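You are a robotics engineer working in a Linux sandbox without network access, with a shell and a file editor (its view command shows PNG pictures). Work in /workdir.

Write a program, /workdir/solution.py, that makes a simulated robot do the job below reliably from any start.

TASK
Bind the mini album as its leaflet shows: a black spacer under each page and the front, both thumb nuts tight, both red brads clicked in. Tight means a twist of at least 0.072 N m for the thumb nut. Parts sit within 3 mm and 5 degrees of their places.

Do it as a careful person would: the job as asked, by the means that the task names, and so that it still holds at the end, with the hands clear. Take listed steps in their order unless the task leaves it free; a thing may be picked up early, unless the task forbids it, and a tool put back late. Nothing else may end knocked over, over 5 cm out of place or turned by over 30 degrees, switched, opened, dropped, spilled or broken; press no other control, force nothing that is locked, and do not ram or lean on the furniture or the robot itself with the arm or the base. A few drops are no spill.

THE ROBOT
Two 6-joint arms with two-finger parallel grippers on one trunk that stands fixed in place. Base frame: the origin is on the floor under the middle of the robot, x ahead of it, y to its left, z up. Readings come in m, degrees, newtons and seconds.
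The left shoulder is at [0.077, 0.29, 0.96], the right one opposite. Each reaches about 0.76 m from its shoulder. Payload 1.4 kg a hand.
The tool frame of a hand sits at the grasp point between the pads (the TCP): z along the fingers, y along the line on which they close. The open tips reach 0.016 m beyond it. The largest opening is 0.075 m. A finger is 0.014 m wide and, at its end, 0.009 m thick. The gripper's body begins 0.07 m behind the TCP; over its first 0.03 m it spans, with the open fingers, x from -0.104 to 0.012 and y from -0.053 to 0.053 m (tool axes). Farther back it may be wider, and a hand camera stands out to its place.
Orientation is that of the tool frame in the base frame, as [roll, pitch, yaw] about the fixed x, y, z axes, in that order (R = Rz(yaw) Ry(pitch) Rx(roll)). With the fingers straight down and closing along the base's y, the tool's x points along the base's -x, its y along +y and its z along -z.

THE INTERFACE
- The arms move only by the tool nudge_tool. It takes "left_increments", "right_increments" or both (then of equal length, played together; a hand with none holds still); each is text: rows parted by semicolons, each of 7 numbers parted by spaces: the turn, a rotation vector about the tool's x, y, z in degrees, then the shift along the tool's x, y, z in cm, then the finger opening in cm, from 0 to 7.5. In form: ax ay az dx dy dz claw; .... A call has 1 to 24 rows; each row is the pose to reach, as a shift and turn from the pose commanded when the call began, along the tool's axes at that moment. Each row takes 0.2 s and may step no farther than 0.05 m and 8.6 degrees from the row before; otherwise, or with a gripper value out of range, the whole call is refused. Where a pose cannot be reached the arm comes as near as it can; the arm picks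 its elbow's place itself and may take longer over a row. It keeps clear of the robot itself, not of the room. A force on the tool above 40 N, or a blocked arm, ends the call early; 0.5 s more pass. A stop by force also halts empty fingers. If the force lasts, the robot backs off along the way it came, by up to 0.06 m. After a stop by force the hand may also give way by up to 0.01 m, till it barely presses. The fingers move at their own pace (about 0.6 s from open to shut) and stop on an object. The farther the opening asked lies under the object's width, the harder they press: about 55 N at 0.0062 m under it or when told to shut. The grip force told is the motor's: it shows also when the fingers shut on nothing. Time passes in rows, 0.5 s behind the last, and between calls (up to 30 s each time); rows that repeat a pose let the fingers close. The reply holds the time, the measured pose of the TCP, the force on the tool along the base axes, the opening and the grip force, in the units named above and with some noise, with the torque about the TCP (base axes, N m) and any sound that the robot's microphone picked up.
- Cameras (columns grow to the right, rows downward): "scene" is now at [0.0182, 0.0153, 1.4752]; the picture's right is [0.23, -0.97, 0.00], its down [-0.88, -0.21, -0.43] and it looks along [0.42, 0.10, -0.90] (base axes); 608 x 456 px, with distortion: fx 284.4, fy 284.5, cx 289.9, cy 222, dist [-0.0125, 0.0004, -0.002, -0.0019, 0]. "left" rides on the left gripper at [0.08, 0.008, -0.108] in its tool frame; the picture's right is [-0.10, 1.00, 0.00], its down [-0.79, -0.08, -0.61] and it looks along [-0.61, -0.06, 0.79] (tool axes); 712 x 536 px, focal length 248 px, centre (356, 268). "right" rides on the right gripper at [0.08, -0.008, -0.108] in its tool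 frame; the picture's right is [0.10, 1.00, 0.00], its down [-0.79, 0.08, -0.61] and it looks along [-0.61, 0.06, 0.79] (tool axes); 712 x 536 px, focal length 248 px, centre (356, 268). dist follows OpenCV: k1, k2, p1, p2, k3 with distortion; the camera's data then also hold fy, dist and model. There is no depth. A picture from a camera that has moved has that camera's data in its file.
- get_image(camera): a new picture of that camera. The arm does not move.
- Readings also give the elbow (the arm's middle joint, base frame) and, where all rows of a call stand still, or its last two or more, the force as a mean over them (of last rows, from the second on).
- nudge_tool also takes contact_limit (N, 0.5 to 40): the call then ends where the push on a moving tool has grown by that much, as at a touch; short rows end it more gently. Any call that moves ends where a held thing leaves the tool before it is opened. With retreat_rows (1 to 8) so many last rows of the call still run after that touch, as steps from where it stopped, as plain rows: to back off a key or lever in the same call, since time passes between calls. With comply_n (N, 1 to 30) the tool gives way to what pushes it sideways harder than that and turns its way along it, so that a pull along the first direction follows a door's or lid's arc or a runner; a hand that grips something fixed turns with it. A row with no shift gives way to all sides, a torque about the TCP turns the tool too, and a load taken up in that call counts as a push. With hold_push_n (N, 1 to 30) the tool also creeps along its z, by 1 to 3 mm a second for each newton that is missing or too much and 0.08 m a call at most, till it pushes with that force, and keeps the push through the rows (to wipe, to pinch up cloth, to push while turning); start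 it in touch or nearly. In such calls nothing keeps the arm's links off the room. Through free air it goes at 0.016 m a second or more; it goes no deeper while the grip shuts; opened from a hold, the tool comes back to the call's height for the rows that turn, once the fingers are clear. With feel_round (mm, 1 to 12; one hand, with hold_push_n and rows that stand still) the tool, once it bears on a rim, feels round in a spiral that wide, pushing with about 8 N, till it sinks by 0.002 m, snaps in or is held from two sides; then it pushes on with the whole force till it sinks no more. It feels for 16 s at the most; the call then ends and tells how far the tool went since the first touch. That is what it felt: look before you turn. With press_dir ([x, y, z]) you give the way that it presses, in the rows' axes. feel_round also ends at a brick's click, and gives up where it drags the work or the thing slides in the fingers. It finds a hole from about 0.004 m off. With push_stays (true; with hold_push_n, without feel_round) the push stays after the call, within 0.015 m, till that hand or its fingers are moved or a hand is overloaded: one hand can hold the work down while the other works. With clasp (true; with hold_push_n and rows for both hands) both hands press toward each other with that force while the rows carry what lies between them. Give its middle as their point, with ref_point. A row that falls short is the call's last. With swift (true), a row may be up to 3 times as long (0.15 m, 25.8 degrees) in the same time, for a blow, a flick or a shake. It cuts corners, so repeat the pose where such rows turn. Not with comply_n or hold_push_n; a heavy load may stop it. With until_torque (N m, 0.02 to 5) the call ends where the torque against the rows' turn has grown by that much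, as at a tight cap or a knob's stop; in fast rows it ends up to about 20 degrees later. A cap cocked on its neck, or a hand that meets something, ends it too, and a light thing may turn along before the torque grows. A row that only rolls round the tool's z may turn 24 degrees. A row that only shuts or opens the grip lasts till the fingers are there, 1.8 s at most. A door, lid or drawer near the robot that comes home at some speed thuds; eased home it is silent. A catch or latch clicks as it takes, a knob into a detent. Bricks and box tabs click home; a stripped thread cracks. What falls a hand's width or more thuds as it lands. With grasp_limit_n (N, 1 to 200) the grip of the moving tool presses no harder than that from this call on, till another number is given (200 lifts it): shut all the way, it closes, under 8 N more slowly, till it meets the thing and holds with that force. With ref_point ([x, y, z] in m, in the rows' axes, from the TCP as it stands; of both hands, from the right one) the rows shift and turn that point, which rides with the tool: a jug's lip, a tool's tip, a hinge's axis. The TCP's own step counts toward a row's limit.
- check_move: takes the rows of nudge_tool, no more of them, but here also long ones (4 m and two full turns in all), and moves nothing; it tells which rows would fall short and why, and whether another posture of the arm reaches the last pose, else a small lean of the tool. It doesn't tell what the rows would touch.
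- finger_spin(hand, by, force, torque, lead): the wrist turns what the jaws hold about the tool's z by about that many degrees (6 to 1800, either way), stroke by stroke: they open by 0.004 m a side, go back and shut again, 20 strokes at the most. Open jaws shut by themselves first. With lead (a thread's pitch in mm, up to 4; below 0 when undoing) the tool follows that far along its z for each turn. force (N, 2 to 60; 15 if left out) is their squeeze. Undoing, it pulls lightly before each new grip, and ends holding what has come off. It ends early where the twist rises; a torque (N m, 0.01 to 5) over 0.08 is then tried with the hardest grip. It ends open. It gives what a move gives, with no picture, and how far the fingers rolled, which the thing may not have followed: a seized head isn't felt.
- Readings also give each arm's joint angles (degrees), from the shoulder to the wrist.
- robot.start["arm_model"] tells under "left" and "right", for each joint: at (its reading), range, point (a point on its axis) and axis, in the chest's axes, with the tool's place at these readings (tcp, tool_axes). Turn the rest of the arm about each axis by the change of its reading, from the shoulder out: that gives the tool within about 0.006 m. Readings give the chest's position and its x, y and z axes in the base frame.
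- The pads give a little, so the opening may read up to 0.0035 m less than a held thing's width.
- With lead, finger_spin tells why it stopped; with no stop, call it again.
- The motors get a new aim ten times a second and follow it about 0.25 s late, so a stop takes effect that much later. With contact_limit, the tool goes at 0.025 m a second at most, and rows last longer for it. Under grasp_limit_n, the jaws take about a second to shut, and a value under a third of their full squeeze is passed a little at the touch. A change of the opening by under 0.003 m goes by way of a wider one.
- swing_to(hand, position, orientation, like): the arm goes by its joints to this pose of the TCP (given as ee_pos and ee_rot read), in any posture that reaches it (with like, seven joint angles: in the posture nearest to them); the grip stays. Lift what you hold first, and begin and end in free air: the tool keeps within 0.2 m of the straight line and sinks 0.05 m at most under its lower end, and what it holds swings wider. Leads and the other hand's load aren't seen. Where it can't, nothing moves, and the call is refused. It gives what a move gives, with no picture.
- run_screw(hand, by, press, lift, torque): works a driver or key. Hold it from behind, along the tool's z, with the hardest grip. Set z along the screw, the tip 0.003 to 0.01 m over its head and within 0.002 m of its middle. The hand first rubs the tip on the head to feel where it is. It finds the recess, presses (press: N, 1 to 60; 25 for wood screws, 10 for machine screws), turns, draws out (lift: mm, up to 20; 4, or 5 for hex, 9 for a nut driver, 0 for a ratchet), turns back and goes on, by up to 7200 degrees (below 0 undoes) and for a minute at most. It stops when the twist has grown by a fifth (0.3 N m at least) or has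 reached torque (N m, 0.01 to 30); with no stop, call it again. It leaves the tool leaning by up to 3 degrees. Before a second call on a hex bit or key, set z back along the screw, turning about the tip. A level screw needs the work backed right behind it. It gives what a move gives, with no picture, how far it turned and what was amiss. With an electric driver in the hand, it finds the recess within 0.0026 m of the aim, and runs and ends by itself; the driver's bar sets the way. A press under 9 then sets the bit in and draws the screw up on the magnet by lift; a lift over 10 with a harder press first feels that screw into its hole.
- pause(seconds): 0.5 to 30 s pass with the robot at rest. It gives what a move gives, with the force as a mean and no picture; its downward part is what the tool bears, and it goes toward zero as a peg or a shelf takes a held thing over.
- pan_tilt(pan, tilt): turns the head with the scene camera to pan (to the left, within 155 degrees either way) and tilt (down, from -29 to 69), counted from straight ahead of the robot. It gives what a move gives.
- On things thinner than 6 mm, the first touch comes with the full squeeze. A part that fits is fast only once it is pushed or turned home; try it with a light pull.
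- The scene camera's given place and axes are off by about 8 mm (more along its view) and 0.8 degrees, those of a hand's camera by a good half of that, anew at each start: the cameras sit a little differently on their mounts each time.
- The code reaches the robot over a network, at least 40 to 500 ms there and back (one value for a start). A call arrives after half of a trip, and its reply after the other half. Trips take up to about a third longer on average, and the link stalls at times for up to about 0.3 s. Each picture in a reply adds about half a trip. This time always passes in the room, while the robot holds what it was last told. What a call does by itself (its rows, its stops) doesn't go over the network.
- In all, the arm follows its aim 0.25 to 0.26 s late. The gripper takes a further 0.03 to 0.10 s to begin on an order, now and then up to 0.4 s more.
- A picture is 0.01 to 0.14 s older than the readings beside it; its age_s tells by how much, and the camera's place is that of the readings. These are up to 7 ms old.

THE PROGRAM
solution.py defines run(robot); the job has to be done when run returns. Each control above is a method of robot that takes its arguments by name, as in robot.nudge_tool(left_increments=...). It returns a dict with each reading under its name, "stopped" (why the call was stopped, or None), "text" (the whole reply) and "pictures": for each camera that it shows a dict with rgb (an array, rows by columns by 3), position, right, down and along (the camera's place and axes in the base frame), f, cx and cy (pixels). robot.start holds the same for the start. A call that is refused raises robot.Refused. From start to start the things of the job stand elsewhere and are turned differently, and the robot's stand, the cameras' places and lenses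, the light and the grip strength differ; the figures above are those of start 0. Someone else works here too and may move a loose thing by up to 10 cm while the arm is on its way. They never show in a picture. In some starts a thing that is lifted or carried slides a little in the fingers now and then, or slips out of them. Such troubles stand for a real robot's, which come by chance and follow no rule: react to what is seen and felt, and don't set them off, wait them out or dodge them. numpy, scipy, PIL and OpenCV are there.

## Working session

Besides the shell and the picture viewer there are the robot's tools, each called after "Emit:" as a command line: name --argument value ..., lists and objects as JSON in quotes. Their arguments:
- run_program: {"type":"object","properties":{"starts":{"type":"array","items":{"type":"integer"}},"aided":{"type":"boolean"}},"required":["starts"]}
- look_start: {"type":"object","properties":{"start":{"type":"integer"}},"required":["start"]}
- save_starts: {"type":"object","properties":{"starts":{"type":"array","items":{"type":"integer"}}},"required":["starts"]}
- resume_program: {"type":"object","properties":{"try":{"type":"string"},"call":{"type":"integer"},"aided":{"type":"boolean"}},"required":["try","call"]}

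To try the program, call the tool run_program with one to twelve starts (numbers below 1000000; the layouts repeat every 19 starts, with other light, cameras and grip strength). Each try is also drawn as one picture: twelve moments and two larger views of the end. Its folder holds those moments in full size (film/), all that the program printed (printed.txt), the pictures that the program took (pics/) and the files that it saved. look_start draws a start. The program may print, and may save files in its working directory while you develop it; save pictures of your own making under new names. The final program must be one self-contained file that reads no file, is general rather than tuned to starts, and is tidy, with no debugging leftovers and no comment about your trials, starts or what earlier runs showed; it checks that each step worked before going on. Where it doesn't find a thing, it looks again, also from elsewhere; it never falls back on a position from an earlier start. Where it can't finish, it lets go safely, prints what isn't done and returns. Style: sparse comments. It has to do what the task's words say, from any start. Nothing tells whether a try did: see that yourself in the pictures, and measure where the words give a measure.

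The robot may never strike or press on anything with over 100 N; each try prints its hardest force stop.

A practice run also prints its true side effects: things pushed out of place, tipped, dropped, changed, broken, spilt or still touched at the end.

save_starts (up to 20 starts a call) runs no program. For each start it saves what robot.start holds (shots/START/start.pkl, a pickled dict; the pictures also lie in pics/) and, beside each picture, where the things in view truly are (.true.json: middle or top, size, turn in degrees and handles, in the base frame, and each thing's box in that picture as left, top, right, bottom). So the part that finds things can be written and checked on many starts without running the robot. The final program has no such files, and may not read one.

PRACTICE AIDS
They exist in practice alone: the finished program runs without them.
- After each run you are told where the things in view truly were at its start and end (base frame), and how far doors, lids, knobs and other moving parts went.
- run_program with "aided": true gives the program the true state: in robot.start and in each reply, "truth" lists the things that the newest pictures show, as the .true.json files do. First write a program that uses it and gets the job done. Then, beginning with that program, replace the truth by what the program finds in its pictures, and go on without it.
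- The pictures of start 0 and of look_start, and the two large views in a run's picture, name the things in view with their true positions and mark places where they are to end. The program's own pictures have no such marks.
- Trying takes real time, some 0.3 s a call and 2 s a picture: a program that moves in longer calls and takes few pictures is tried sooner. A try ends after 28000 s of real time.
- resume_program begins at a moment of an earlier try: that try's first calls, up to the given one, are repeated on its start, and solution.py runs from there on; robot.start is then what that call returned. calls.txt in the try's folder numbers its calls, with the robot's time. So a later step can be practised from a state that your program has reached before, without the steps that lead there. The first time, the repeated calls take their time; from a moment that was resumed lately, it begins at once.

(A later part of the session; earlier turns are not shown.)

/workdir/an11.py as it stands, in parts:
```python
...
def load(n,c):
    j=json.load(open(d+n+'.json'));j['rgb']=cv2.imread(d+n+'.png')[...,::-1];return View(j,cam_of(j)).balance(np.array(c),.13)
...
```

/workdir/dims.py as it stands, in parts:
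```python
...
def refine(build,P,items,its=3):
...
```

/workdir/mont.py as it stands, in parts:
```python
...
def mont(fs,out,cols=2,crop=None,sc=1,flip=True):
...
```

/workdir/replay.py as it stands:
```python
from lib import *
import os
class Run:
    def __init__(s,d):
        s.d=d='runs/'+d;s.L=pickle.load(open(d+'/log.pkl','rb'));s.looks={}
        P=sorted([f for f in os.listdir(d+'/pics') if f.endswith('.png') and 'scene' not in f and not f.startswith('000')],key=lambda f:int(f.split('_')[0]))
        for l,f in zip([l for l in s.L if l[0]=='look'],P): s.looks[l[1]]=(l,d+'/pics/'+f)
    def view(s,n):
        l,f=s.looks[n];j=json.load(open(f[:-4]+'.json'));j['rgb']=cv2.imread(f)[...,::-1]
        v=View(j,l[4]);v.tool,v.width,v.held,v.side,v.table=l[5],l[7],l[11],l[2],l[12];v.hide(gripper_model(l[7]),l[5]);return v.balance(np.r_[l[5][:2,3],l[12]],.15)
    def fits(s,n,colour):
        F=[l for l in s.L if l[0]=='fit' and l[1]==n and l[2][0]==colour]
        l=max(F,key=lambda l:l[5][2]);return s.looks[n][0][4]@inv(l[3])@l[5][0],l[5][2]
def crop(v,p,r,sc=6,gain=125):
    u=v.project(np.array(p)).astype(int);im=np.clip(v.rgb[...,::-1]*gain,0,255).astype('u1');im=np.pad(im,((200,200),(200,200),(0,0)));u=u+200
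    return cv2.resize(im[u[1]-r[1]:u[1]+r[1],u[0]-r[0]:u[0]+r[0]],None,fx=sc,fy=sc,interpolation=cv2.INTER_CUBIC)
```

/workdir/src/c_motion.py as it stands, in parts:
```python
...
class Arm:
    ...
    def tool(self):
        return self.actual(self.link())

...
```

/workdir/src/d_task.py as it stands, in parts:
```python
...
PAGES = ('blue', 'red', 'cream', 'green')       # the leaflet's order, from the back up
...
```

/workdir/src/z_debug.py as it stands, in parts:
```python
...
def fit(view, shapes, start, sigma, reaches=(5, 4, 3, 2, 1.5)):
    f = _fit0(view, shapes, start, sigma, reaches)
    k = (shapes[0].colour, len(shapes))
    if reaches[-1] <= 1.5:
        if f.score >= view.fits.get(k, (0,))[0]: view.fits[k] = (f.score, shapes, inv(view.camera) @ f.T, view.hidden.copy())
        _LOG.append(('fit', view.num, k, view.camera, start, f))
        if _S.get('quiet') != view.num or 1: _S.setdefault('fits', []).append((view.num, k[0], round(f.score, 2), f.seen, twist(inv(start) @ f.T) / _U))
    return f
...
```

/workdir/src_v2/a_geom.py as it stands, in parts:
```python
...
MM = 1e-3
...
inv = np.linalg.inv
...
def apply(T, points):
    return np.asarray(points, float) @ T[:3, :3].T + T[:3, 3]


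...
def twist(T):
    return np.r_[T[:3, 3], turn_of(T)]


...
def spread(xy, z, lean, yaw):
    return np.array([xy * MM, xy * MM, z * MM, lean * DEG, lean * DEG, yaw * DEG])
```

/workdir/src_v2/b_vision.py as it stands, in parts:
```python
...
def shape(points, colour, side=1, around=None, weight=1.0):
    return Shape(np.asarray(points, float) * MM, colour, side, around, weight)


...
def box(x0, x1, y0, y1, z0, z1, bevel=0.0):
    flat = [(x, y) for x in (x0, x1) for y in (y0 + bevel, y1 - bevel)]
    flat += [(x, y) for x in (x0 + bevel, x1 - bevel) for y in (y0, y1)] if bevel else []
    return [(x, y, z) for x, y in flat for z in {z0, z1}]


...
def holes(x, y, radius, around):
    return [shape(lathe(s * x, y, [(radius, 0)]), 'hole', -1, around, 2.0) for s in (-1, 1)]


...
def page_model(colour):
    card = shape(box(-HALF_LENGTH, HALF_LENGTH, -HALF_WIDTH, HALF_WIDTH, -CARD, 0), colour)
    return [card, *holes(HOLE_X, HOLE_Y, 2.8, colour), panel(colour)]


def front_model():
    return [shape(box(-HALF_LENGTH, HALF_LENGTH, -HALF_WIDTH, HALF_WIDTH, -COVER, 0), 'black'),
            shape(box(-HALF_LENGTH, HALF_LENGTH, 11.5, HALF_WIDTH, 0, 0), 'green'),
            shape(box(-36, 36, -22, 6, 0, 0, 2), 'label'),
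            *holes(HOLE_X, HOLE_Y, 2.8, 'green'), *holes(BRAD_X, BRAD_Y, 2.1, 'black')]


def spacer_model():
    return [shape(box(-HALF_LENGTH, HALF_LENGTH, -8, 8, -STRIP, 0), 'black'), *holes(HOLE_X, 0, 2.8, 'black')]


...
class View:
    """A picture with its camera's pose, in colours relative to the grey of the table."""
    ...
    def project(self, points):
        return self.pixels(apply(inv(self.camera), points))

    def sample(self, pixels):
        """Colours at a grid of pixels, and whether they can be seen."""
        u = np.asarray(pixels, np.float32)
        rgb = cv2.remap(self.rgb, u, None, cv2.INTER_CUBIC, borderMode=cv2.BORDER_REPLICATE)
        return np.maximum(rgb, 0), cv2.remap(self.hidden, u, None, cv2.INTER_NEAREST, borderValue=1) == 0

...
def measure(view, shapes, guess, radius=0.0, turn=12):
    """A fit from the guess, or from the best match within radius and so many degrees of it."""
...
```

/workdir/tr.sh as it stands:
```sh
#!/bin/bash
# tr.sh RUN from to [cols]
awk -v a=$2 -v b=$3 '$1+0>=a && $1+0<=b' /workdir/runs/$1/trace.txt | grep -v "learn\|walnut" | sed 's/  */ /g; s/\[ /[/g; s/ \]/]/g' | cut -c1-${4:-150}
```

View /workdir/v/a.png

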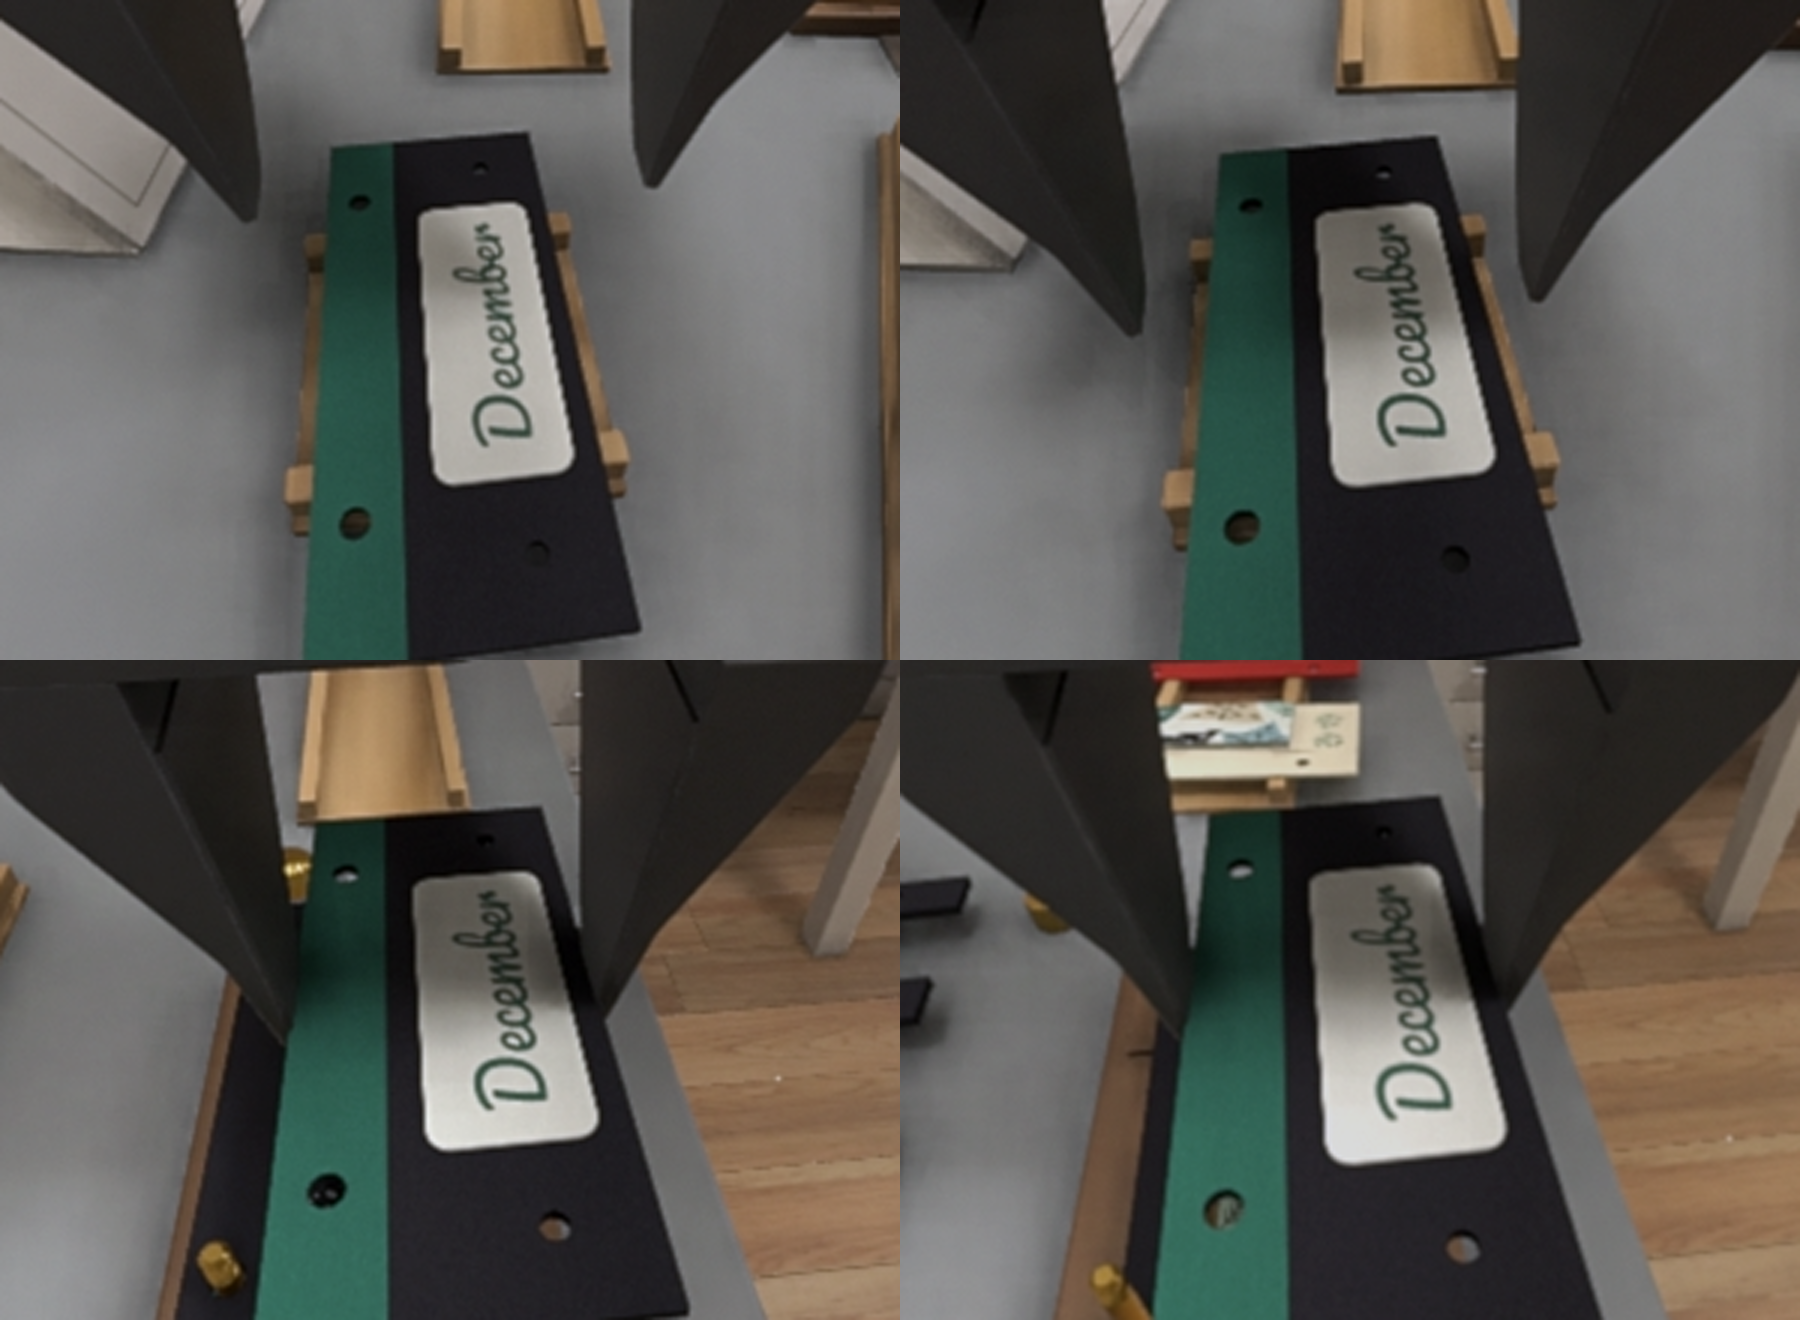

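```bash
cd /workdir && cat > an34.py <<'EOF'
from replay import *
from dims import refine
D=pickle.load(open('/tmp/front.pkl','rb'))
items=[]
for pic,cam,hid,rgb,T in D:
    v=View(pic,cam);v.hidden=hid;v.rgb=rgb;items.append([v,T])
m=front_model(); nolabel=m[:2]+m[3:]
ims=[]
for k,I in enumerate(items):
    v,T=I
    f=fit(v,nolabel,T,spread(6,8,5,4),(8,6,4,3,2,1.5)); I[1]=f.T
    if k%6==0:
        x,y=np.meshgrid(np.arange(-70,70,.2),np.arange(35,-35,-.2))
        P=apply(f.T,np.dstack([x,y,0*x])*MM); rgb,seen=v.sample(v.project(P))
        im=np.clip(rgb[...,::-1]*125,0,255).astype('u1').copy()
        for s in m:
            u=np.c_[(s.points[:,0]/MM+70)/.2,(35-s.points[:,1]/MM)/.2]
            cv2.polylines(im,[cv2.convexHull(np.round(u).astype(np.int32))],True,(0,0,255),1)
        ims.append(im); print(k,f.score)
mont(ims,'v/a.png',2,flip=False)
def build(hl=62.5,band=11.5,lx0=-36,lx1=36,ly0=-22,ly1=6,lz=0,hx=40,hy=20.6,hr=2.8,bx=50,by=-12,br=2.1,th=3,bev=2,w=29):
    return [shape(box(-hl, hl, -w, w, -th, 0), 'black'),
            shape(box(-hl, hl, band, w, 0, 0), 'green'),
            shape(box(lx0, lx1, ly0, ly1, lz, lz, bev), 'label'),
            *holes(40, hy, hr, 'green'), *holes(bx, by, br, 'black')]
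P=refine(build,dict(hl=62.5,band=11.5,lx0=-36,lx1=36,ly0=-22,ly1=6,lz=0,hy=20.6,hr=2.8,bx=50,by=-12,br=2.1,th=3,bev=2,w=29),items,6)
mm=build(**P)
print([round(fit(v,mm,T,spread(3,3,1.5,2)).score,2) for v,T in items])
EOF
python3 an34.py
```

```text
0 0.906801007556675
6 0.7506426735218509
12 0.8461538461538461
18 0.7859007832898173
24 0.7924050632911392
30 0.8321167883211679
0.382 {'hl': 62.55, 'band': 11.37, 'lx0': -35.8, 'lx1': 35.65, 'ly0': -22.26, 'ly1': 5.61, 'lz': -0.08, 'hy': 20.53, 'hr': 2.88, 'bx': 49.79, 'by': -12.38, 'br': 2.0, 'th': 2.31, 'bev': 1.98, 'w': 29.0}
0.37 {'hl': 62.51, 'band': 11.36, 'lx0': -35.41, 'lx1': 35.8, 'ly0': -22.42, 'ly1': 5.17, 'lz': -0.29, 'hy': 20.48, 'hr': 2.91, 'bx': 49.57, 'by': -12.75, 'br': 1.93, 'th': 1.91, 'bev': 1.85, 'w': 28.98}
0.328 {'hl': 62.42, 'band': 11.33, 'lx0': -34.88, 'lx1': 36.27, 'ly0': -22.82, 'ly1': 5.07, 'lz': -0.7, 'hy': 20.44, 'hr': 2.92, 'bx': 49.37, 'by': -12.9, 'br': 1.97, 'th': 1.65, 'bev': 2.11, 'w': 28.92}
0.355 {'hl': 62.43, 'band': 11.3, 'lx0': -34.67, 'lx1': 36.42, 'ly0': -23.44, 'ly1': 5.06, 'lz': -0.83, 'hy': 20.39, 'hr': 2.93, 'bx': 49.24, 'by': -12.99, 'br': 2.03, 'th': 1.23, 'bev': 2.59, 'w': 28.86}
0.28 {'hl': 62.5, 'band': 11.29, 'lx0': -34.68, 'lx1': 36.32, 'ly0': -23.45, 'ly1': 5.06, 'lz': -0.73, 'hy': 20.37, 'hr': 2.94, 'bx': 49.14, 'by': -13.04, 'br': 2.1, 'th': 0.67, 'bev': 2.71, 'w': 28.83}
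0.252 {'hl': 62.51, 'band': 11.29, 'lx0': -34.77, 'lx1': 36.09, 'ly0': -23.4, 'ly1': 5.07, 'lz': -0.53, 'hy': 20.37, 'hr': 2.93, 'bx': 49.05, 'by': -13.05, 'br': 2.15, 'th': 0.34, 'bev': 2.75, 'w': 28.83}
[np.float64(1.0), np.float64(0.99), np.float64(0.98), np.float64(0.97), np.float64(0.97), np.float64(0.97), np.float64(0.94), np.float64(0.95), np.float64(0.97), np.float64(0.92), np.float64(0.97), np.float64(0.97), np.float64(0.96), np.float64(0.96), np.float64(1.0), np.float64(0.99), np.float64(0.98), np.float64(0.97), np.float64(0.96), np.float64(0.97), np.float64(0.96), np.float64(1.0), np.float64(0.99), np.float64(0.97), np.float64(0.97), np.float64(0.97), np.float64(0.97), np.float64(0.97), np.float64(0.99), np.float64(0.99), np.float64(0.97), np.float64(0.98), np.float64(0.95), np.float64(0.94), np.float64(0.94)]
```

View /workdir/v/a.png

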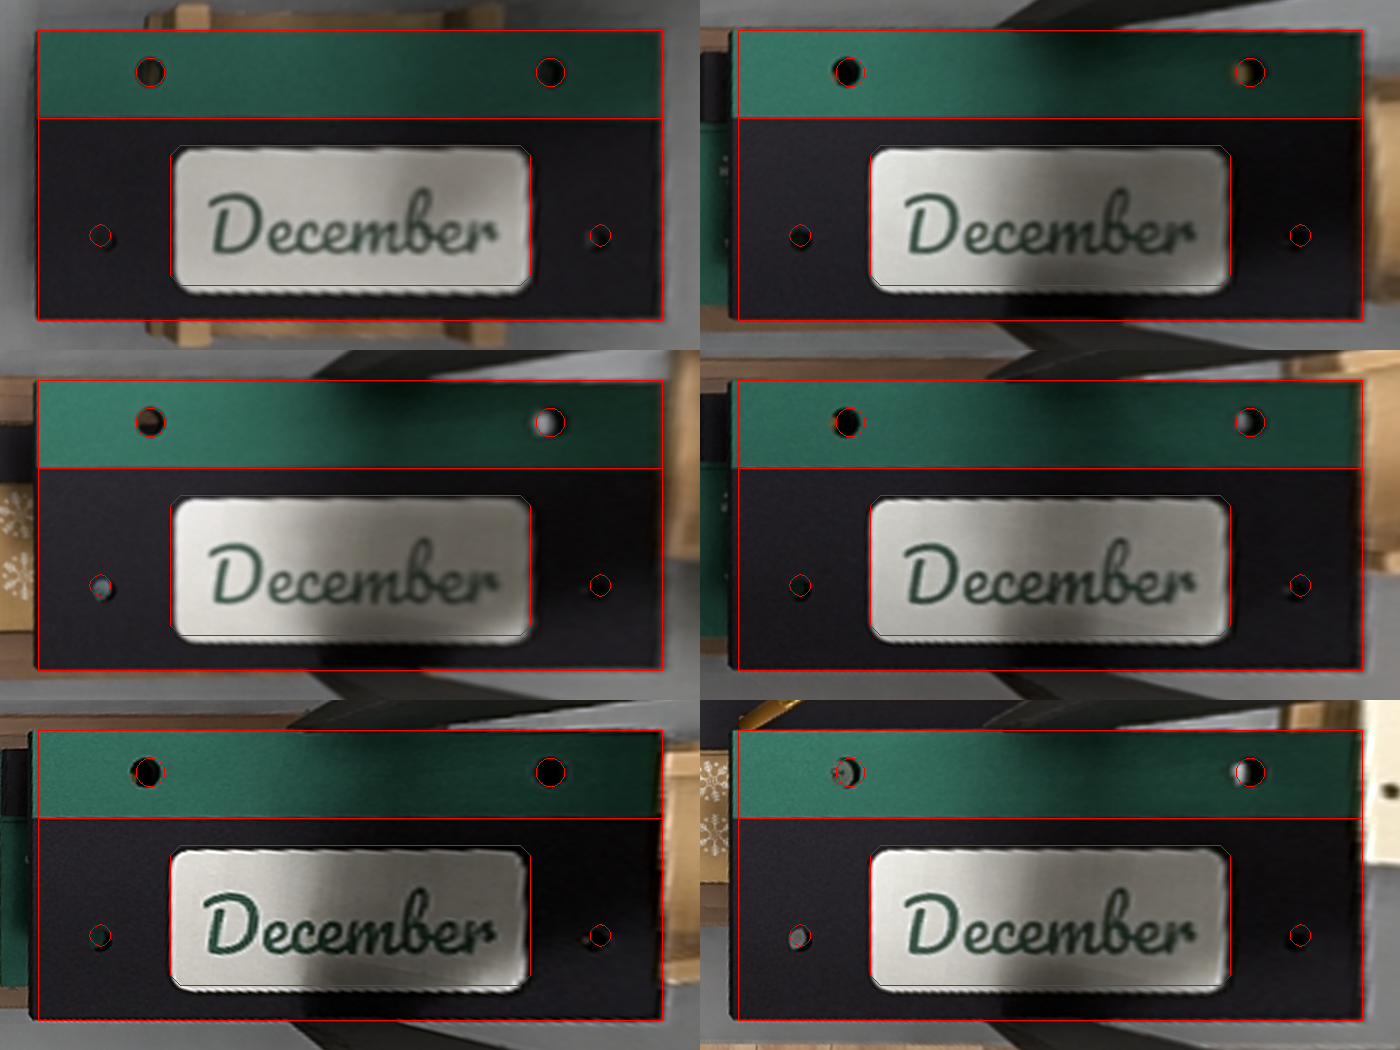

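```bash
cd /workdir && cat > an35.py <<'EOF'
from replay import *
from dims import refine
D=pickle.load(open('/tmp/front.pkl','rb'))
def build(hl=62.5,band=11.3,lx=35.4,ly0=-23.4,ly1=5.1,hy=20.5,hr=2.9,bx=49,by=-13,br=2.1,th=2,bev=2.7,w=29):
    return [shape(box(-hl, hl, -w, w, -th, 0), 'black'),
            shape(box(-hl, hl, band, w, 0, 0), 'green'),
            shape(box(-lx, lx, ly0, ly1, 0, 0, bev), 'label'),
            *holes(40, hy, hr, 'green'), *holes(bx, by, br, 'black')]
items=[]
for pic,cam,hid,rgb,T in D:
    v=View(pic,cam);v.hidden=hid;v.rgb=rgb;items.append([v,fit(v,build(),T,spread(6,8,5,4),(8,6,4,3,2,1.5)).T])
P=refine(build,dict(hl=62.5,band=11.3,lx=35.4,ly0=-23.4,ly1=5.1,hy=20.5,hr=2.9,bx=49,by=-13,br=2.1,th=2,bev=2.7,w=29),items,6)
mm=build(**P)
print([float(round(fit(v,mm,T,spread(3,3,1.5,2)).score,2)) for v,T in items])
ims=[]
for v,T in items[2::8][:4]:
    ims.append(crop(v,apply(T,np.array((-62.5,0,0))*MM),(100,40),4,200)[::-1,::-1])
    ims.append(crop(v,apply(T,np.array((62.5,0,0))*MM),(100,40),4,200)[::-1,::-1])
mont(ims,'v/a.png',2,flip=False)
EOF
python3 an35.py
```

```text
0.287 {'hl': 62.41, 'band': 11.29, 'lx': 35.25, 'ly0': -23.27, 'ly1': 5.06, 'hy': 20.39, 'hr': 2.93, 'bx': 48.98, 'by': -13.02, 'br': 2.11, 'th': 1.43, 'bev': 2.75, 'w': 28.86}
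0.284 {'hl': 62.47, 'band': 11.26, 'lx': 35.18, 'ly0': -23.22, 'ly1': 5.05, 'hy': 20.33, 'hr': 2.93, 'bx': 49.0, 'by': -13.03, 'br': 2.15, 'th': 0.58, 'bev': 2.76, 'w': 28.78}
0.236 {'hl': 62.48, 'band': 11.26, 'lx': 35.16, 'ly0': -23.21, 'ly1': 5.05, 'hy': 20.33, 'hr': 2.93, 'bx': 49.0, 'by': -13.03, 'br': 2.17, 'th': 0.09, 'bev': 2.75, 'w': 28.78}
0.206 {'hl': 62.47, 'band': 11.26, 'lx': 35.16, 'ly0': -23.22, 'ly1': 5.05, 'hy': 20.33, 'hr': 2.93, 'bx': 49.0, 'by': -13.03, 'br': 2.18, 'th': -0.05, 'bev': 2.74, 'w': 28.78}
0.203 {'hl': 62.49, 'band': 11.29, 'lx': 35.17, 'ly0': -23.21, 'ly1': 5.08, 'hy': 20.38, 'hr': 2.94, 'bx': 49.02, 'by': -13.02, 'br': 2.19, 'th': 0.17, 'bev': 2.74, 'w': 28.84}
0.205 {'hl': 62.47, 'band': 11.26, 'lx': 35.16, 'ly0': -23.22, 'ly1': 5.05, 'hy': 20.33, 'hr': 2.93, 'bx': 49.01, 'by': -13.03, 'br': 2.19, 'th': -0.05, 'bev': 2.74, 'w': 28.79}
[0.99, 0.99, 0.98, 0.97, 0.96, 0.96, 0.95, 0.96, 0.98, 0.96, 0.97, 0.97, 0.96, 0.95, 1.0, 1.0, 0.98, 0.97, 0.97, 0.98, 0.95, 0.99, 1.0, 0.97, 0.97, 0.97, 0.97, 0.97, 0.97, 1.0, 0.97, 0.98, 0.95, 0.94, 0.93]
```

View /workdir/v/a.png

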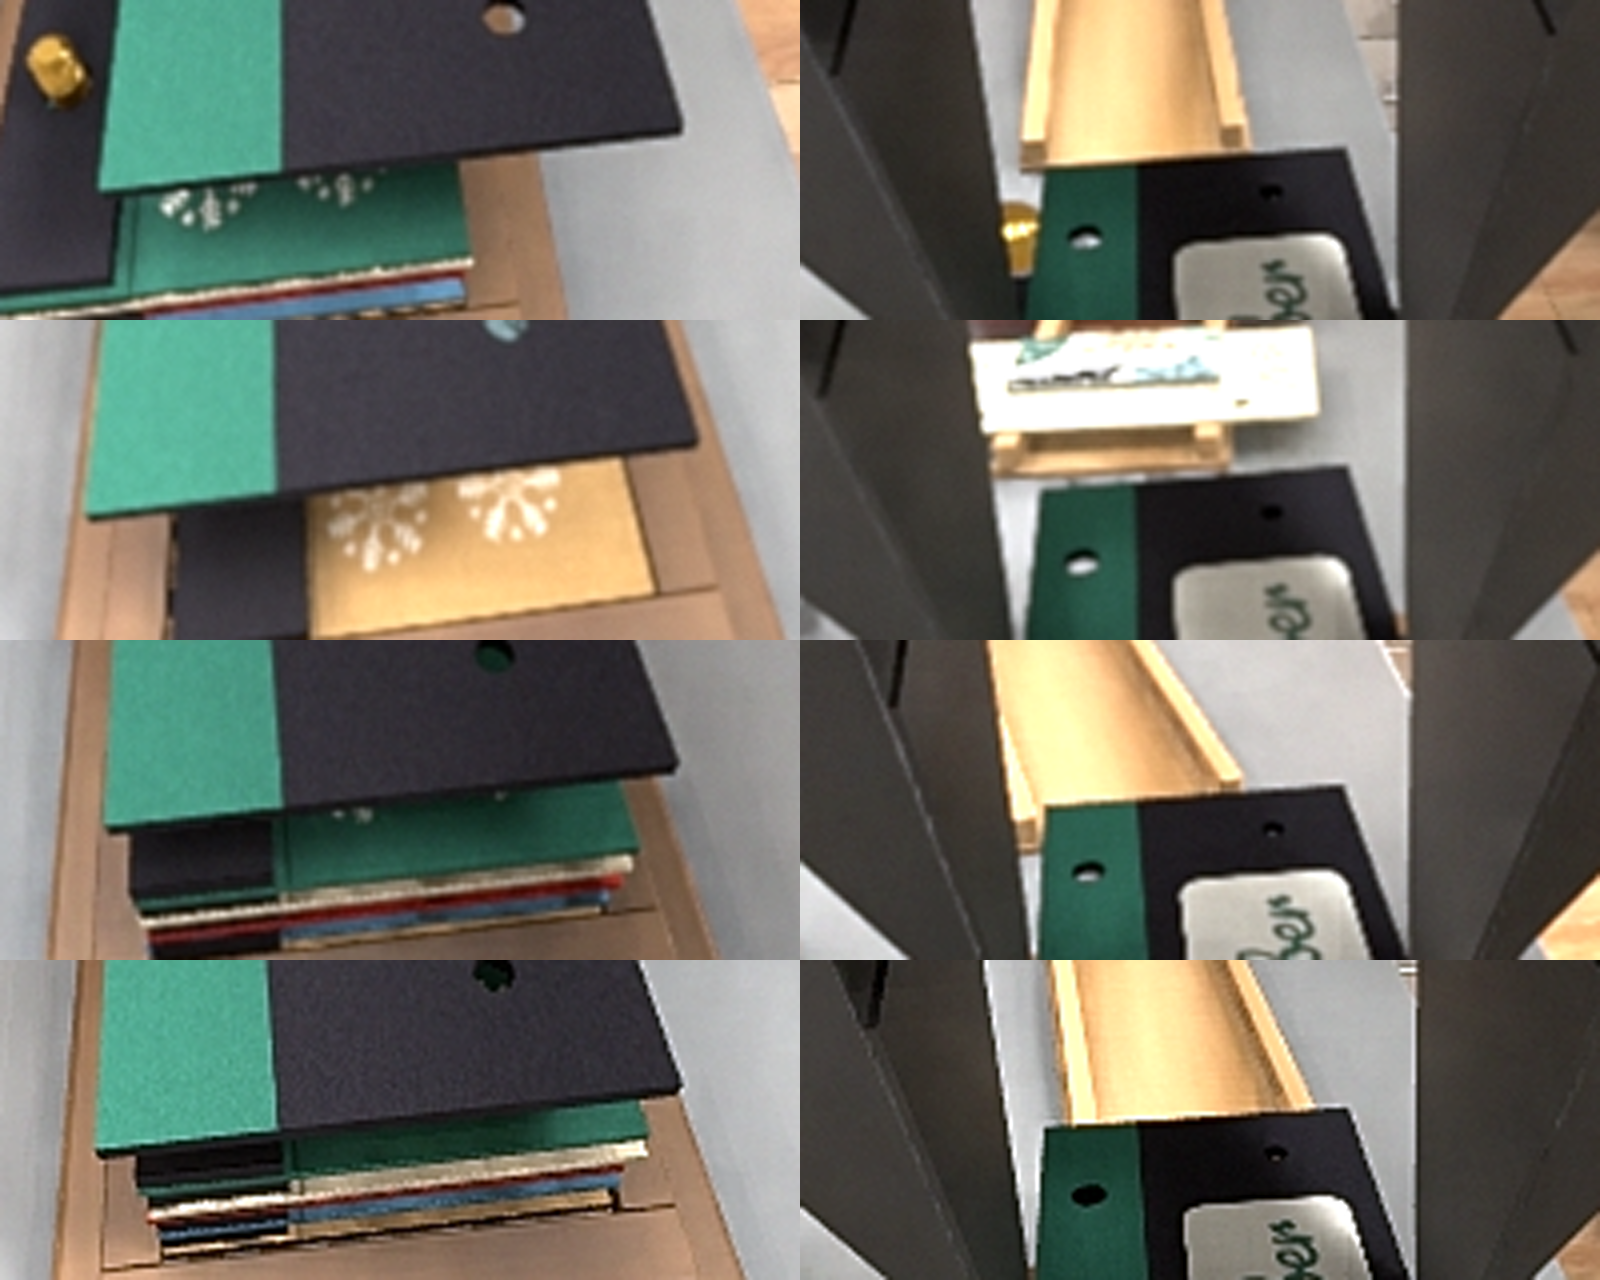

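```bash
cd /workdir && cat > an36.py <<'EOF'
from replay import *
from dims import refine
D=pickle.load(open('/tmp/front.pkl','rb'))
def build(hl=62.5,band=11.3,lx=35.2,ly0=-23.2,ly1=5.05,hy=20.4,hr=2.9,bx=49,by=-13,br=2.2,th=3,bev=2.7,w=28.9):
    return [shape(box(-hl, hl, -w, w, -th, 0), 'black'),shape(box(-hl, hl, -w, w, 0, 0), 'black'),
            shape(box(-hl, hl, band, w, 0, 0), 'green'),
            shape(box(-lx, lx, ly0, ly1, 0, 0, bev), 'label'),
            *holes(40, hy, hr, 'green'), *holes(bx, by, br, 'black')]
items=[]
for pic,cam,hid,rgb,T in D[::2]:
    v=View(pic,cam);v.hidden=hid;v.rgb=rgb;items.append([v,fit(v,build(),T,spread(6,8,5,4),(8,6,4,3,2,1.5)).T])
P=refine(build,dict(hl=62.5,band=11.3,lx=35.2,ly0=-23.2,ly1=5.05,hy=20.4,hr=2.9,bx=49,by=-13,br=2.2,th=3,bev=2.7,w=28.9),items,3)
def collect(key,runs,step=5,lim=40):
    items=[]
    for d in runs:
        r=Run(d)
        ns=sorted({l[1] for l in r.L if l[0]=='fit' and l[2]==key and l[1] in r.looks})
        for n in ns[::step][:lim//len(runs)]:
            l=max([l for l in r.L if l[0]=='fit' and l[1]==n and l[2]==key],key=lambda l:l[5][2])
            if l[5][2]<.75: continue
            v=r.view(n); items.append([v,v.camera@inv(l[3])@l[5][0]])
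    print(key,len(items)); return items
R=('012_start7','012_start0','012_start3')
S=collect(('black',3),R)
def b1(hl=62.5,w=8,th=4,hr=2.8,hy=0): return [shape(box(-hl,hl,-w,w,-th,0),'black'),*holes(40,hy,hr,'black')]
def b2(hl=62.5,w=8,th=4,hr=2.8,hy=0): return [shape(box(-hl,hl,-w,w,-th,0),'black'),shape(box(-hl,hl,-w,w,0,0),'black'),*holes(40,hy,hr,'black')]
for b in (b1,b2):
    I=[list(i) for i in S]; P=refine(b,dict(hl=62.5,w=8,th=4,hr=2.8,hy=0),I,4)
    F=[fit(v,b(),T,spread(3,3,1.5,2),(7,5,4,3,2,1.5)) for v,T in S]
    print(np.round([f.score for f in F],2)); print(np.round([twist(inv(T)@f.T)[2]*1000 for f,(v,T) in zip(F,S)],1))
for c in PAGES:
    I=collect((c,4),R,2,18)
    def b3(hl=62.5,w=29,th=2,hr=2.8,hy=20.6,px=33.85,py0=-24.8,py1=8.9,pz=4): return [shape(box(-hl,hl,-w,w,-th,0),c),*holes(40,hy,hr,c),shape(box(-px,px,py0,py1,0,pz),'photo',-1,c,.5)]
    refine(b3,dict(hl=62.5,w=29,th=2,hr=2.8,hy=20.6,px=33.85,py0=-24.8,py1=8.9,pz=4),I,3)
EOF
python3 an36.py
```

```text
0.218 {'hl': 62.47, 'band': 11.27, 'lx': 35.17, 'ly0': -23.24, 'ly1': 5.04, 'hy': 20.36, 'hr': 2.93, 'bx': 49.02, 'by': -13.02, 'br': 2.19, 'th': 2.62, 'bev': 2.73, 'w': 28.82}
0.201 {'hl': 62.46, 'band': 11.26, 'lx': 35.17, 'ly0': -23.24, 'ly1': 5.05, 'hy': 20.35, 'hr': 2.94, 'bx': 49.02, 'by': -13.03, 'br': 2.19, 'th': 2.56, 'bev': 2.74, 'w': 28.8}
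0.202 {'hl': 62.46, 'band': 11.26, 'lx': 35.17, 'ly0': -23.23, 'ly1': 5.05, 'hy': 20.34, 'hr': 2.94, 'bx': 49.01, 'by': -13.03, 'br': 2.19, 'th': 2.54, 'bev': 2.74, 'w': 28.8}
('black', 3) 37
0.311 {'hl': 62.22, 'w': 7.91, 'th': 4.08, 'hr': 2.98, 'hy': -0.02}
0.259 {'hl': 62.08, 'w': 7.88, 'th': 4.13, 'hr': 3.04, 'hy': -0.02}
0.252 {'hl': 62.03, 'w': 7.87, 'th': 4.18, 'hr': 3.06, 'hy': -0.02}
0.251 {'hl': 62.02, 'w': 7.87, 'th': 4.18, 'hr': 3.07, 'hy': -0.03}
[0.99 0.96 0.95 0.95 0.97 0.88 0.91 0.96 0.95 0.93 0.93 0.88 0.98 1.   0.92 0.8  0.98 0.95 0.95 0.89 0.84 0.92 0.85 0.92 0.81 0.84 0.94 0.94 0.78 0.96 0.85 0.98 0.88 0.95 0.89 0.98 0.82]
[ 0.  -0.  -0.  -0.  -0.2  0.   0.  -0.  -0.  -0.1 -0.1  0.   1.3 -0.   0.2 -0.5 -0.  -0.   0.   0.  -0.1  0.5  0.  -0.1 -0.1 -1.3 -0.1 -0.   0.   0.   0.   0.1 -0.  -0.  -0.   0.   0. ]
0.32 {'hl': 62.31, 'w': 7.94, 'th': 3.89, 'hr': 2.97, 'hy': 0.0}
0.278 {'hl': 62.21, 'w': 7.91, 'th': 3.86, 'hr': 3.03, 'hy': 0.01}
0.272 {'hl': 62.18, 'w': 7.9, 'th': 3.85, 'hr': 3.05, 'hy': 0.01}
0.271 {'hl': 62.17, 'w': 7.89, 'th': 3.84, 'hr': 3.06, 'hy': 0.01}
[1.   0.97 0.96 0.96 0.96 0.9  0.9  0.96 0.93 0.95 0.94 0.88 0.98 0.95 0.88 0.82 0.97 0.95 0.95 0.9  0.87 0.91 0.85 0.94 0.84 0.89 0.97 0.95 0.81 0.96 0.87 0.96 0.91 0.93 0.92 0.96 0.84]
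[ 0.1 -0.   0.1  0.1  0.5  0.1  1.3  0.2 -0.   0.2  0.1  0.2  1.   0.   0.7 -0.5  0.  -0.   0.   0.1  0.2  0.9  1.   0.5  0.6 -0.4  4.2  0.5  0.6  0.8  0.6  0.9  0.5  0.3  0.1  0.2 -0. ]
('blue', 4) 18
0.32 {'hl': 62.44, 'w': 29.04, 'th': 1.44, 'hr': 2.94, 'hy': 20.6, 'px': 33.86, 'py0': -24.88, 'py1': 8.94, 'pz': 3.83}
0.282 {'hl': 62.45, 'w': 29.04, 'th': 1.11, 'hr': 3.01, 'hy': 20.57, 'px': 33.87, 'py0': -24.88, 'py1': 8.95, 'pz': 3.81}
0.264 {'hl': 62.47, 'w': 29.04, 'th': 0.94, 'hr': 3.04, 'hy': 20.58, 'px': 33.89, 'py0': -24.88, 'py1': 8.96, 'pz': 3.8}
('red', 4) 18
0.326 {'hl': 62.3, 'w': 28.93, 'th': 2.22, 'hr': 2.95, 'hy': 20.5, 'px': 33.91, 'py0': -25.03, 'py1': 8.96, 'pz': 3.86}
0.292 {'hl': 62.17, 'w': 28.87, 'th': 2.42, 'hr': 3.04, 'hy': 20.41, 'px': 33.96, 'py0': -25.06, 'py1': 8.97, 'pz': 3.72}
0.289 {'hl': 62.08, 'w': 28.85, 'th': 2.54, 'hr': 3.08, 'hy': 20.39, 'px': 33.96, 'py0': -25.05, 'py1': 8.97, 'pz': 3.68}
('cream', 4) 16
0.306 {'hl': 62.35, 'w': 29.03, 'th': 2.18, 'hr': 2.9, 'hy': 20.46, 'px': 33.84, 'py0': -24.85, 'py1': 8.87, 'pz': 3.51}
0.27 {'hl': 62.32, 'w': 29.03, 'th': 2.14, 'hr': 2.93, 'hy': 20.42, 'px': 33.83, 'py0': -24.83, 'py1': 8.84, 'pz': 3.47}
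0.266 {'hl': 62.33, 'w': 29.03, 'th': 2.1, 'hr': 2.94, 'hy': 20.4, 'px': 33.83, 'py0': -24.82, 'py1': 8.84, 'pz': 3.47}
('green', 4) 17
0.289 {'hl': 62.44, 'w': 28.98, 'th': 2.02, 'hr': 2.98, 'hy': 20.55, 'px': 33.84, 'py0': -24.97, 'py1': 8.95, 'pz': 3.74}
0.248 {'hl': 62.39, 'w': 28.96, 'th': 2.05, 'hr': 3.04, 'hy': 20.51, 'px': 33.85, 'py0': -24.98, 'py1': 8.98, 'pz': 3.68}
0.244 {'hl': 62.38, 'w': 28.96, 'th': 2.09, 'hr': 3.06, 'hy': 20.49, 'px': 33.85, 'py0': -24.99, 'py1': 8.99, 'pz': 3.66}
```

```bash
cd /workdir && cat > an37.py <<'EOF'
from replay import *
def b0(): return spacer_model()
def b1(hl=62.1,w=7.9,th=4.1,hr=3.0,hy=0): return [shape(box(-hl,hl,-w,w,-th,0),'black'),*holes(40,hy,hr,'black')]
def b2(hl=62.2,w=7.9,th=3.9,hr=3.0,hy=0): return [shape(box(-hl,hl,-w,w,-th,0),'black'),shape(box(-hl,hl,-w,w,0,0),'black'),*holes(40,hy,hr,'black')]
res={0:[],1:[],2:[]};sc={0:[],1:[],2:[]}
for d in ('012_start7','012_start0','012_start3'):
    r=Run(d);key=('black',3)
    ns=sorted({l[1] for l in r.L if l[0]=='fit' and l[2]==key and l[1] in r.looks and r.looks[l[1]][0][11] is not None})
    groups=[[ns[0]]]
    for n in ns[1:]:
        if n==groups[-1][-1]+1: groups[-1].append(n)
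        else: groups.append([n])
    for g in groups:
        V=[r.view(n) for n in g[:8]]
        if len(V)<3: continue
        for k,b in enumerate((b0,b1,b2)):
            H=[]
            for v in V:
                f=measure(v,b(),v.tool@v.held); H.append(twist(inv(V[1].held)@inv(v.tool)@f.T)/spread(1,1,1,1)); sc[k].append(f.score)
            H=np.array(H); res[k].append(H-np.median(H,0))
for k in res:
    R=np.vstack(res[k]); print(k,len(R),'rms',np.sqrt((R**2).mean(0)),'mad',np.median(abs(R),0),np.mean(sc[k]))
EOF
python3 an37.py
```

```text
0 110 rms [0.44 0.08 0.39 0.35 0.34 0.08] mad [0.13 0.03 0.15 0.13 0.12 0.02] 0.8959714452243545
1 110 rms [0.37 0.1  0.32 0.38 0.27 0.12] mad [0.08 0.02 0.1  0.15 0.13 0.03] 0.9029908709007326
2 110 rms [0.21 0.04 0.23 0.23 0.25 0.06] mad [0.08 0.02 0.09 0.14 0.12 0.03] 0.9199102190417415
```

```bash
cd /workdir && cat > an38.py <<'EOF'
from replay import *
def b0(c): return page_model(c)
def pan(c): return shape(box(-33.85, 33.85, -24.9, 8.95, 0, 3.7), 'photo', -1, c, 0.5)
def b1(c): return [shape(box(-62.4,62.4,-29,29,-2,0),c),*holes(40,20.5,3,c),pan(c)]
def b2(c): return [shape(box(-62.4,62.4,-29,29,-2,0),c),shape(box(-62.4,62.4,-29,29,0,0),c),*holes(40,20.5,3,c),pan(c)]
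res={0:[],1:[],2:[]};sc={0:[],1:[],2:[]}
for d in ('012_start7','012_start0','012_start3'):
  r=Run(d)
  for c in PAGES:
    key=(c,4)
    ns=sorted({l[1] for l in r.L if l[0]=='fit' and l[2]==key and l[1] in r.looks and r.looks[l[1]][0][11] is not None})
    groups=[[ns[0]]]
    for n in ns[1:]:
        if n==groups[-1][-1]+1: groups[-1].append(n)
        else: groups.append([n])
    for g in groups:
        V=[r.view(n) for n in g[:8]]
        if len(V)<3: continue
        for k,b in enumerate((b0,b1,b2)):
            H=[]
            for v in V:
                f=measure(v,b(c),v.tool@v.held); H.append(twist(inv(V[1].held)@inv(v.tool)@f.T)/spread(1,1,1,1)); sc[k].append(f.score)
            H=np.array(H); res[k].append(H-np.median(H,0))
for k in res:
    R=np.vstack(res[k]); print(k,len(R),'rms',np.sqrt((R**2).mean(0)),'mad',np.median(abs(R),0),np.mean(sc[k]))
EOF
python3 an38.py; ./tr.sh 012_start3 95 215 200 | head -120
```

```text
0 89 rms [0.17 0.05 0.2  0.29 0.33 0.05] mad [0.02 0.02 0.06 0.07 0.08 0.02] 0.9050025997961119
1 89 rms [0.22 0.04 0.19 0.12 0.32 0.05] mad [0.03 0.01 0.05 0.07 0.09 0.01] 0.9144574669783615
2 89 rms [0.05 0.04 0.17 0.14 0.35 0.04] mad [0.02 0.01 0.04 0.06 0.09 0.01] 0.9119250300827245
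 96 go -> [352. -43. 852.] x1 off [0.49 0. -1.95] [-0.13 0.15 0.16] F [1.2, 1.9, 1.4] w 74.9
 96 o013 black 0.98 80 [4.92 -1.3 -1.28 0.09 0.03 -0.26] 
 96 calibrate -> right J [-0.16 -0.79 0.18 -2.54 1.82 2.97] sag [-0.25 -0.57 -0.9] base [-9.06 12.31 4.76] tool [0.13 0.36 -0.31 -0.22 -0.28 0.23]
 96 bind ==== spacer call 25
 96 plan -> spacer cost 14 right grip [-7. 0. 12.] tilt 25
 101 go -> [533. 19. 835.] x1 off [-1.1 0.75 -0.63] [0.18 -0.04 0.08] F [8.0, 5.4, -0.9] w 33.7
 103 go -> [533. 19. 824.] x1 off [0.03 -0.91 -1.04] [-0.18 0.45 -0.08] F [-5.8, -4.1, 0.8] w 33.7
 103 o014 black 0.94 171 [0.37 0.13 -0.53 -0.12 -0.18 -0.06] 
 103 sight -> True [542.4 28. 764.5] yaw 39.1 lean 2.2
 106 go -> [537. 24. 790.] x2 off [-0.09 0.94 0.54] [-0.09 0.15 -0.32] F [-11.2, -8.1, -0.2] w 33.7
 106 o015 black 0.99 180 [-5.34 -0.45 4.87 1.32 1.56 0.4] 
 106 sight -> True [538.4 24.3 769.3] yaw 39.5 lean 0.2
 109 go -> [533. 20. 781.] x2 off [-0.43 -0.24 -0.92] [-0.13 0.19 0.12] F [-2.9, -2.1, -0.5] w 33.7
 111 grip -> w 14.5 f 50.9
 111 take -> True
 113 go -> [532. 20. 791.] x1 off [1.92 0.23 1.22] [0.13 -0.14 -0.1] F [-0.6, -0.8, -0.6] w 14.5
 114 go -> [534. 20. 835.] x1 off [-0.68 -0.41 1.06] [0.27 -0.43 0.02] F [-0.8, -1.6, -0.4] w 14.5
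 118 go -> [383. -6. 835.] x1 off [0.3 0.74 0.32] [-0.07 -0.03 -0.31] F [3.6, 3.3, -1.4] w 14.5
 120 go -> [383. -6. 835.] x1 off [-0.56 -0.29 0.59] [-0.22 0.09 -0.21] F [-0.7, 0.5, 0.2] w 14.5
 120 o016 black 0.93 108 [1.03 -0.01 0.37 0.11 -0.44 -0.37] 
 120 check -> [0.81 -12.61 14.18 0.8 -13.62 14.9]
 123 go -> [391. 3. 823.] x2 off [0.65 0.18 -1.65] [0.06 0.03 0.12] F [-0.4, 1.0, -1.2] w 14.5
 123 o017 black 0.88 109 [-0.7 -0.09 0.57 -0.04 0.38 0.04] 
 123 check -> [-0.56 0.08 1.69 -0.57 0.35 1.05]
 128 press -> [392. 3. 815.] x0 off [0.15 -0.73 4.81] [0.23 -0.11 -0.11] F [-5.1, -4.6, -0.8] w 14.5
 128 o018 black 0.88 109 [-0.05 0.03 -0.07 -0.12 0.14 0.05] 
 128 check -> [0.39 0.27 0.4 0.39 0.08 -0.04]
 133 press -> [392. 3. 815.] x0 off [1.1 -1.11 4.22] [0.27 -0.36 -0.17] F [-1.2, -1.6, 0.5] w 14.5
 133 o019 black 0.94 109 [0.07 0. 0.01 -0.11 -0.09 -0.02] 
 133 check -> [0.82 0.32 -1.12 0.82 0.11 -0.93]
 138 press -> [392. 3. 815.] x0 off [0.21 0.42 4.29] [0.41 -0.16 -0.02] F [-3.8, -3.9, -0.3] w 14.5
 138 o020 black 0.92 107 [-0.13 -0.07 0.19 -0.09 -0.02 -0.09] 
 138 check -> [-0.05 0.56 -0.18 -0.05 0.44 -0.38]
 141 go -> [392. 3. 828.] x1 off [0.99 0.7 4.79] [0.5 -0.57 -0.1] F [-3.3, -3.8, 0.2] w 14.5
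 141 o021 black 0.93 108 [0.62 0.05 -0.51 0.23 -0.35 0.03] 
 141 check -> [0.71 1.98 12.47 0.71 1.7 12.76]
 143 go -> [391. 3. 823.] x1 off [-0.58 -0.19 0.16] [-0.17 0.34 0.01] F [2.5, 3.8, -0.7] w 14.5
 143 o022 black 0.93 108 [-0.07 0.04 -0. -0.18 0.09 0.01] 
 143 check -> [-0.41 -0.96 2.9 -0.41 -0.88 2.54]
 148 press -> [391. 3. 815.] x0 off [-0.29 -0.89 -2.17] [-0. -0.02 0.08] F [0.5, 1.3, 0.3] w 14.5
 148 o023 black 0.78 108 [0.35 0.17 -0.67 -0.17 0.12 0.08] (16 fits)
 148 check -> [1.31 -0.52 -7.78 1.31 -0.41 -7.86]
 153 press -> [391. 3. 805.] x0 off [2.47 -0.94 6.81] [-0.1 -0.34 -0.03] F [-0.2, 0.8, 3.2] w 14.5
 153 o024 black 0.78 108 [0.11 -0.03 0.02 0.01 -0.13 -0.08] (16 fits)
 153 check -> [2.54 0.93 -9.01 2.54 0.77 -8.31]
 158 press -> [391. 3. 805.] x0 off [2.09 -1.16 6.37] [0.15 -0.82 -0.09] F [-5.7, -4.1, 2.9] w 14.5
 158 o025 black 0.77 109 [-0.06 -0.01 0.03 0.2 0.04 0.03] (16 fits)
 158 check -> [2.46 0.84 -9.17 2.45 0.77 -8.53]
 162 press -> [391. 3. 805.] x0 off [2.44 -1.05 7.4] [0.06 -0.76 0.05] F [3.7, 3.6, 2.3] w 14.5
 162 o026 black 0.81 108 [-0.01 -0.01 0.01 0.05 0.02 -0.02] (16 fits)
 162 check -> [2.44 0.74 -8.65 2.44 0.81 -7.99]
 167 press -> [391. 3. 805.] x0 off [2.07 -0.9 6.73] [0. -0.56 -0.11] F [-1.3, -2.0, 2.6] w 14.5
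 167 o027 black 0.8 108 [0.05 0.02 -0.07 -0.01 -0. -0.01] (16 fits)
 167 check -> [2.53 0.91 -9.17 2.53 0.73 -8.5]
 172 press -> [391. 4. 805.] x0 off [2.05 -1.1 6.72] [0.11 -0.65 0.08] F [-0.5, 1.6, 2.9] w 14.5
 172 o028 black 0.81 108 [0.04 -0. -0.04 0.15 -0.05 0.01] (16 fits)
 172 check -> [2.53 0.71 -9.15 2.53 0.79 -8.45]
 176 grip -> w 23.8 f 0.1
 178 go -> [393. 2. 836.] x2 off [2.56 1.1 2.72] [0.13 -0.06 0.12] F [4.4, 6.3, -0.1] w 23.8
 178 o029 black 0.55 167 [-0.16 0.77 15.7 1.27 1.58 0.47] (5 fits)
 178 gaps -> None
 178 pat ((np.float64(0.0), 0.0206, np.float64(0.004)), 4, (1.5, 1))
 181 go -> [397. -2. 835.] x1 off [-0.92 -1.57 -2.54] [-0.11 0.52 0.24] F [-7.3, -4.4, -1.0] w 0.0
 184 go -> [397. -2. 802.] x2 off [-0.02 -0.43 15.94] [0.27 -0.08 0.13] F [2.1, -1.9, 14.8] w 0.0
 187 go -> [397. -2. 790.] x2 off [-0.35 -1.27 28.6] [0.31 -0.08 0.13] F [-4.5, -9.0, 26.4] w 0.0
 194 press -> [397. -2. 787.] x1 off [-0.28 -1.01 31.96] [0.16 0.23 -0.08] F [-3.6, -6.0, 20.4] w 0.0
 198 go -> [397. -2. 817.] x2 off [-5.45 -0.03 -19.59] [-0.96 1.53 0.21] F [1.3, 0.2, 0.7] w 39.9
 198 o031 black 0.86 197 [-0.42 0.26 -0.22 0.93 -0.63 0.25] 
 198 gaps -> [0.47 0.73]
 198 bind ==== blue call 79
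 198 plan -> blue cost 14 right grip [-9. 0. 11.] tilt 10
 201 go -> [392. -3. 835.] x1 off [2.42 2. 1.87] [0.06 -0.25 0.1] F [3.7, 2.3, -1.3] w 75.0
 205 go -> [281. 127. 835.] x1 off [0.35 -0.02 -2.26] [-0.29 0.03 0.19] F [0.6, 0.5, 0.9] w 75.0
 206 go -> [281. 127. 824.] x1 off [-2.75 -2.04 -1.02] [-0.42 0.18 0.09] F [0.8, -0.1, 1.1] w 75.0
 206 o032 blue 1.0 365 [0.02 -0.01 0. 0.07 -0. 0.01] (2 fits)
 206 sight -> True [275.7 124.1 771.6] yaw -138.6 lean 0.8
 211 go -> [283. 130. 797.] x2 off [0.63 1.24 2.5] [0.71 -0.19 -0.19] F [-0.2, 1.2, -0.6] w 75.0
 211 o033 blue 1.0 417 [0.08 -1.41 0.1 -0.18 0.1 0.22] 
 211 sight -> True [274.7 125.1 771.7] yaw -138.4 lean 1.0
 213 go -> [282. 131. 783.] x1 off [-0.62 0.76 0.52] [-0.19 -0.09 0.] F [1.8, 2.5, 1.2] w 75.0
 214 grip -> w 56.6 f 44.1
 214 take -> True
```

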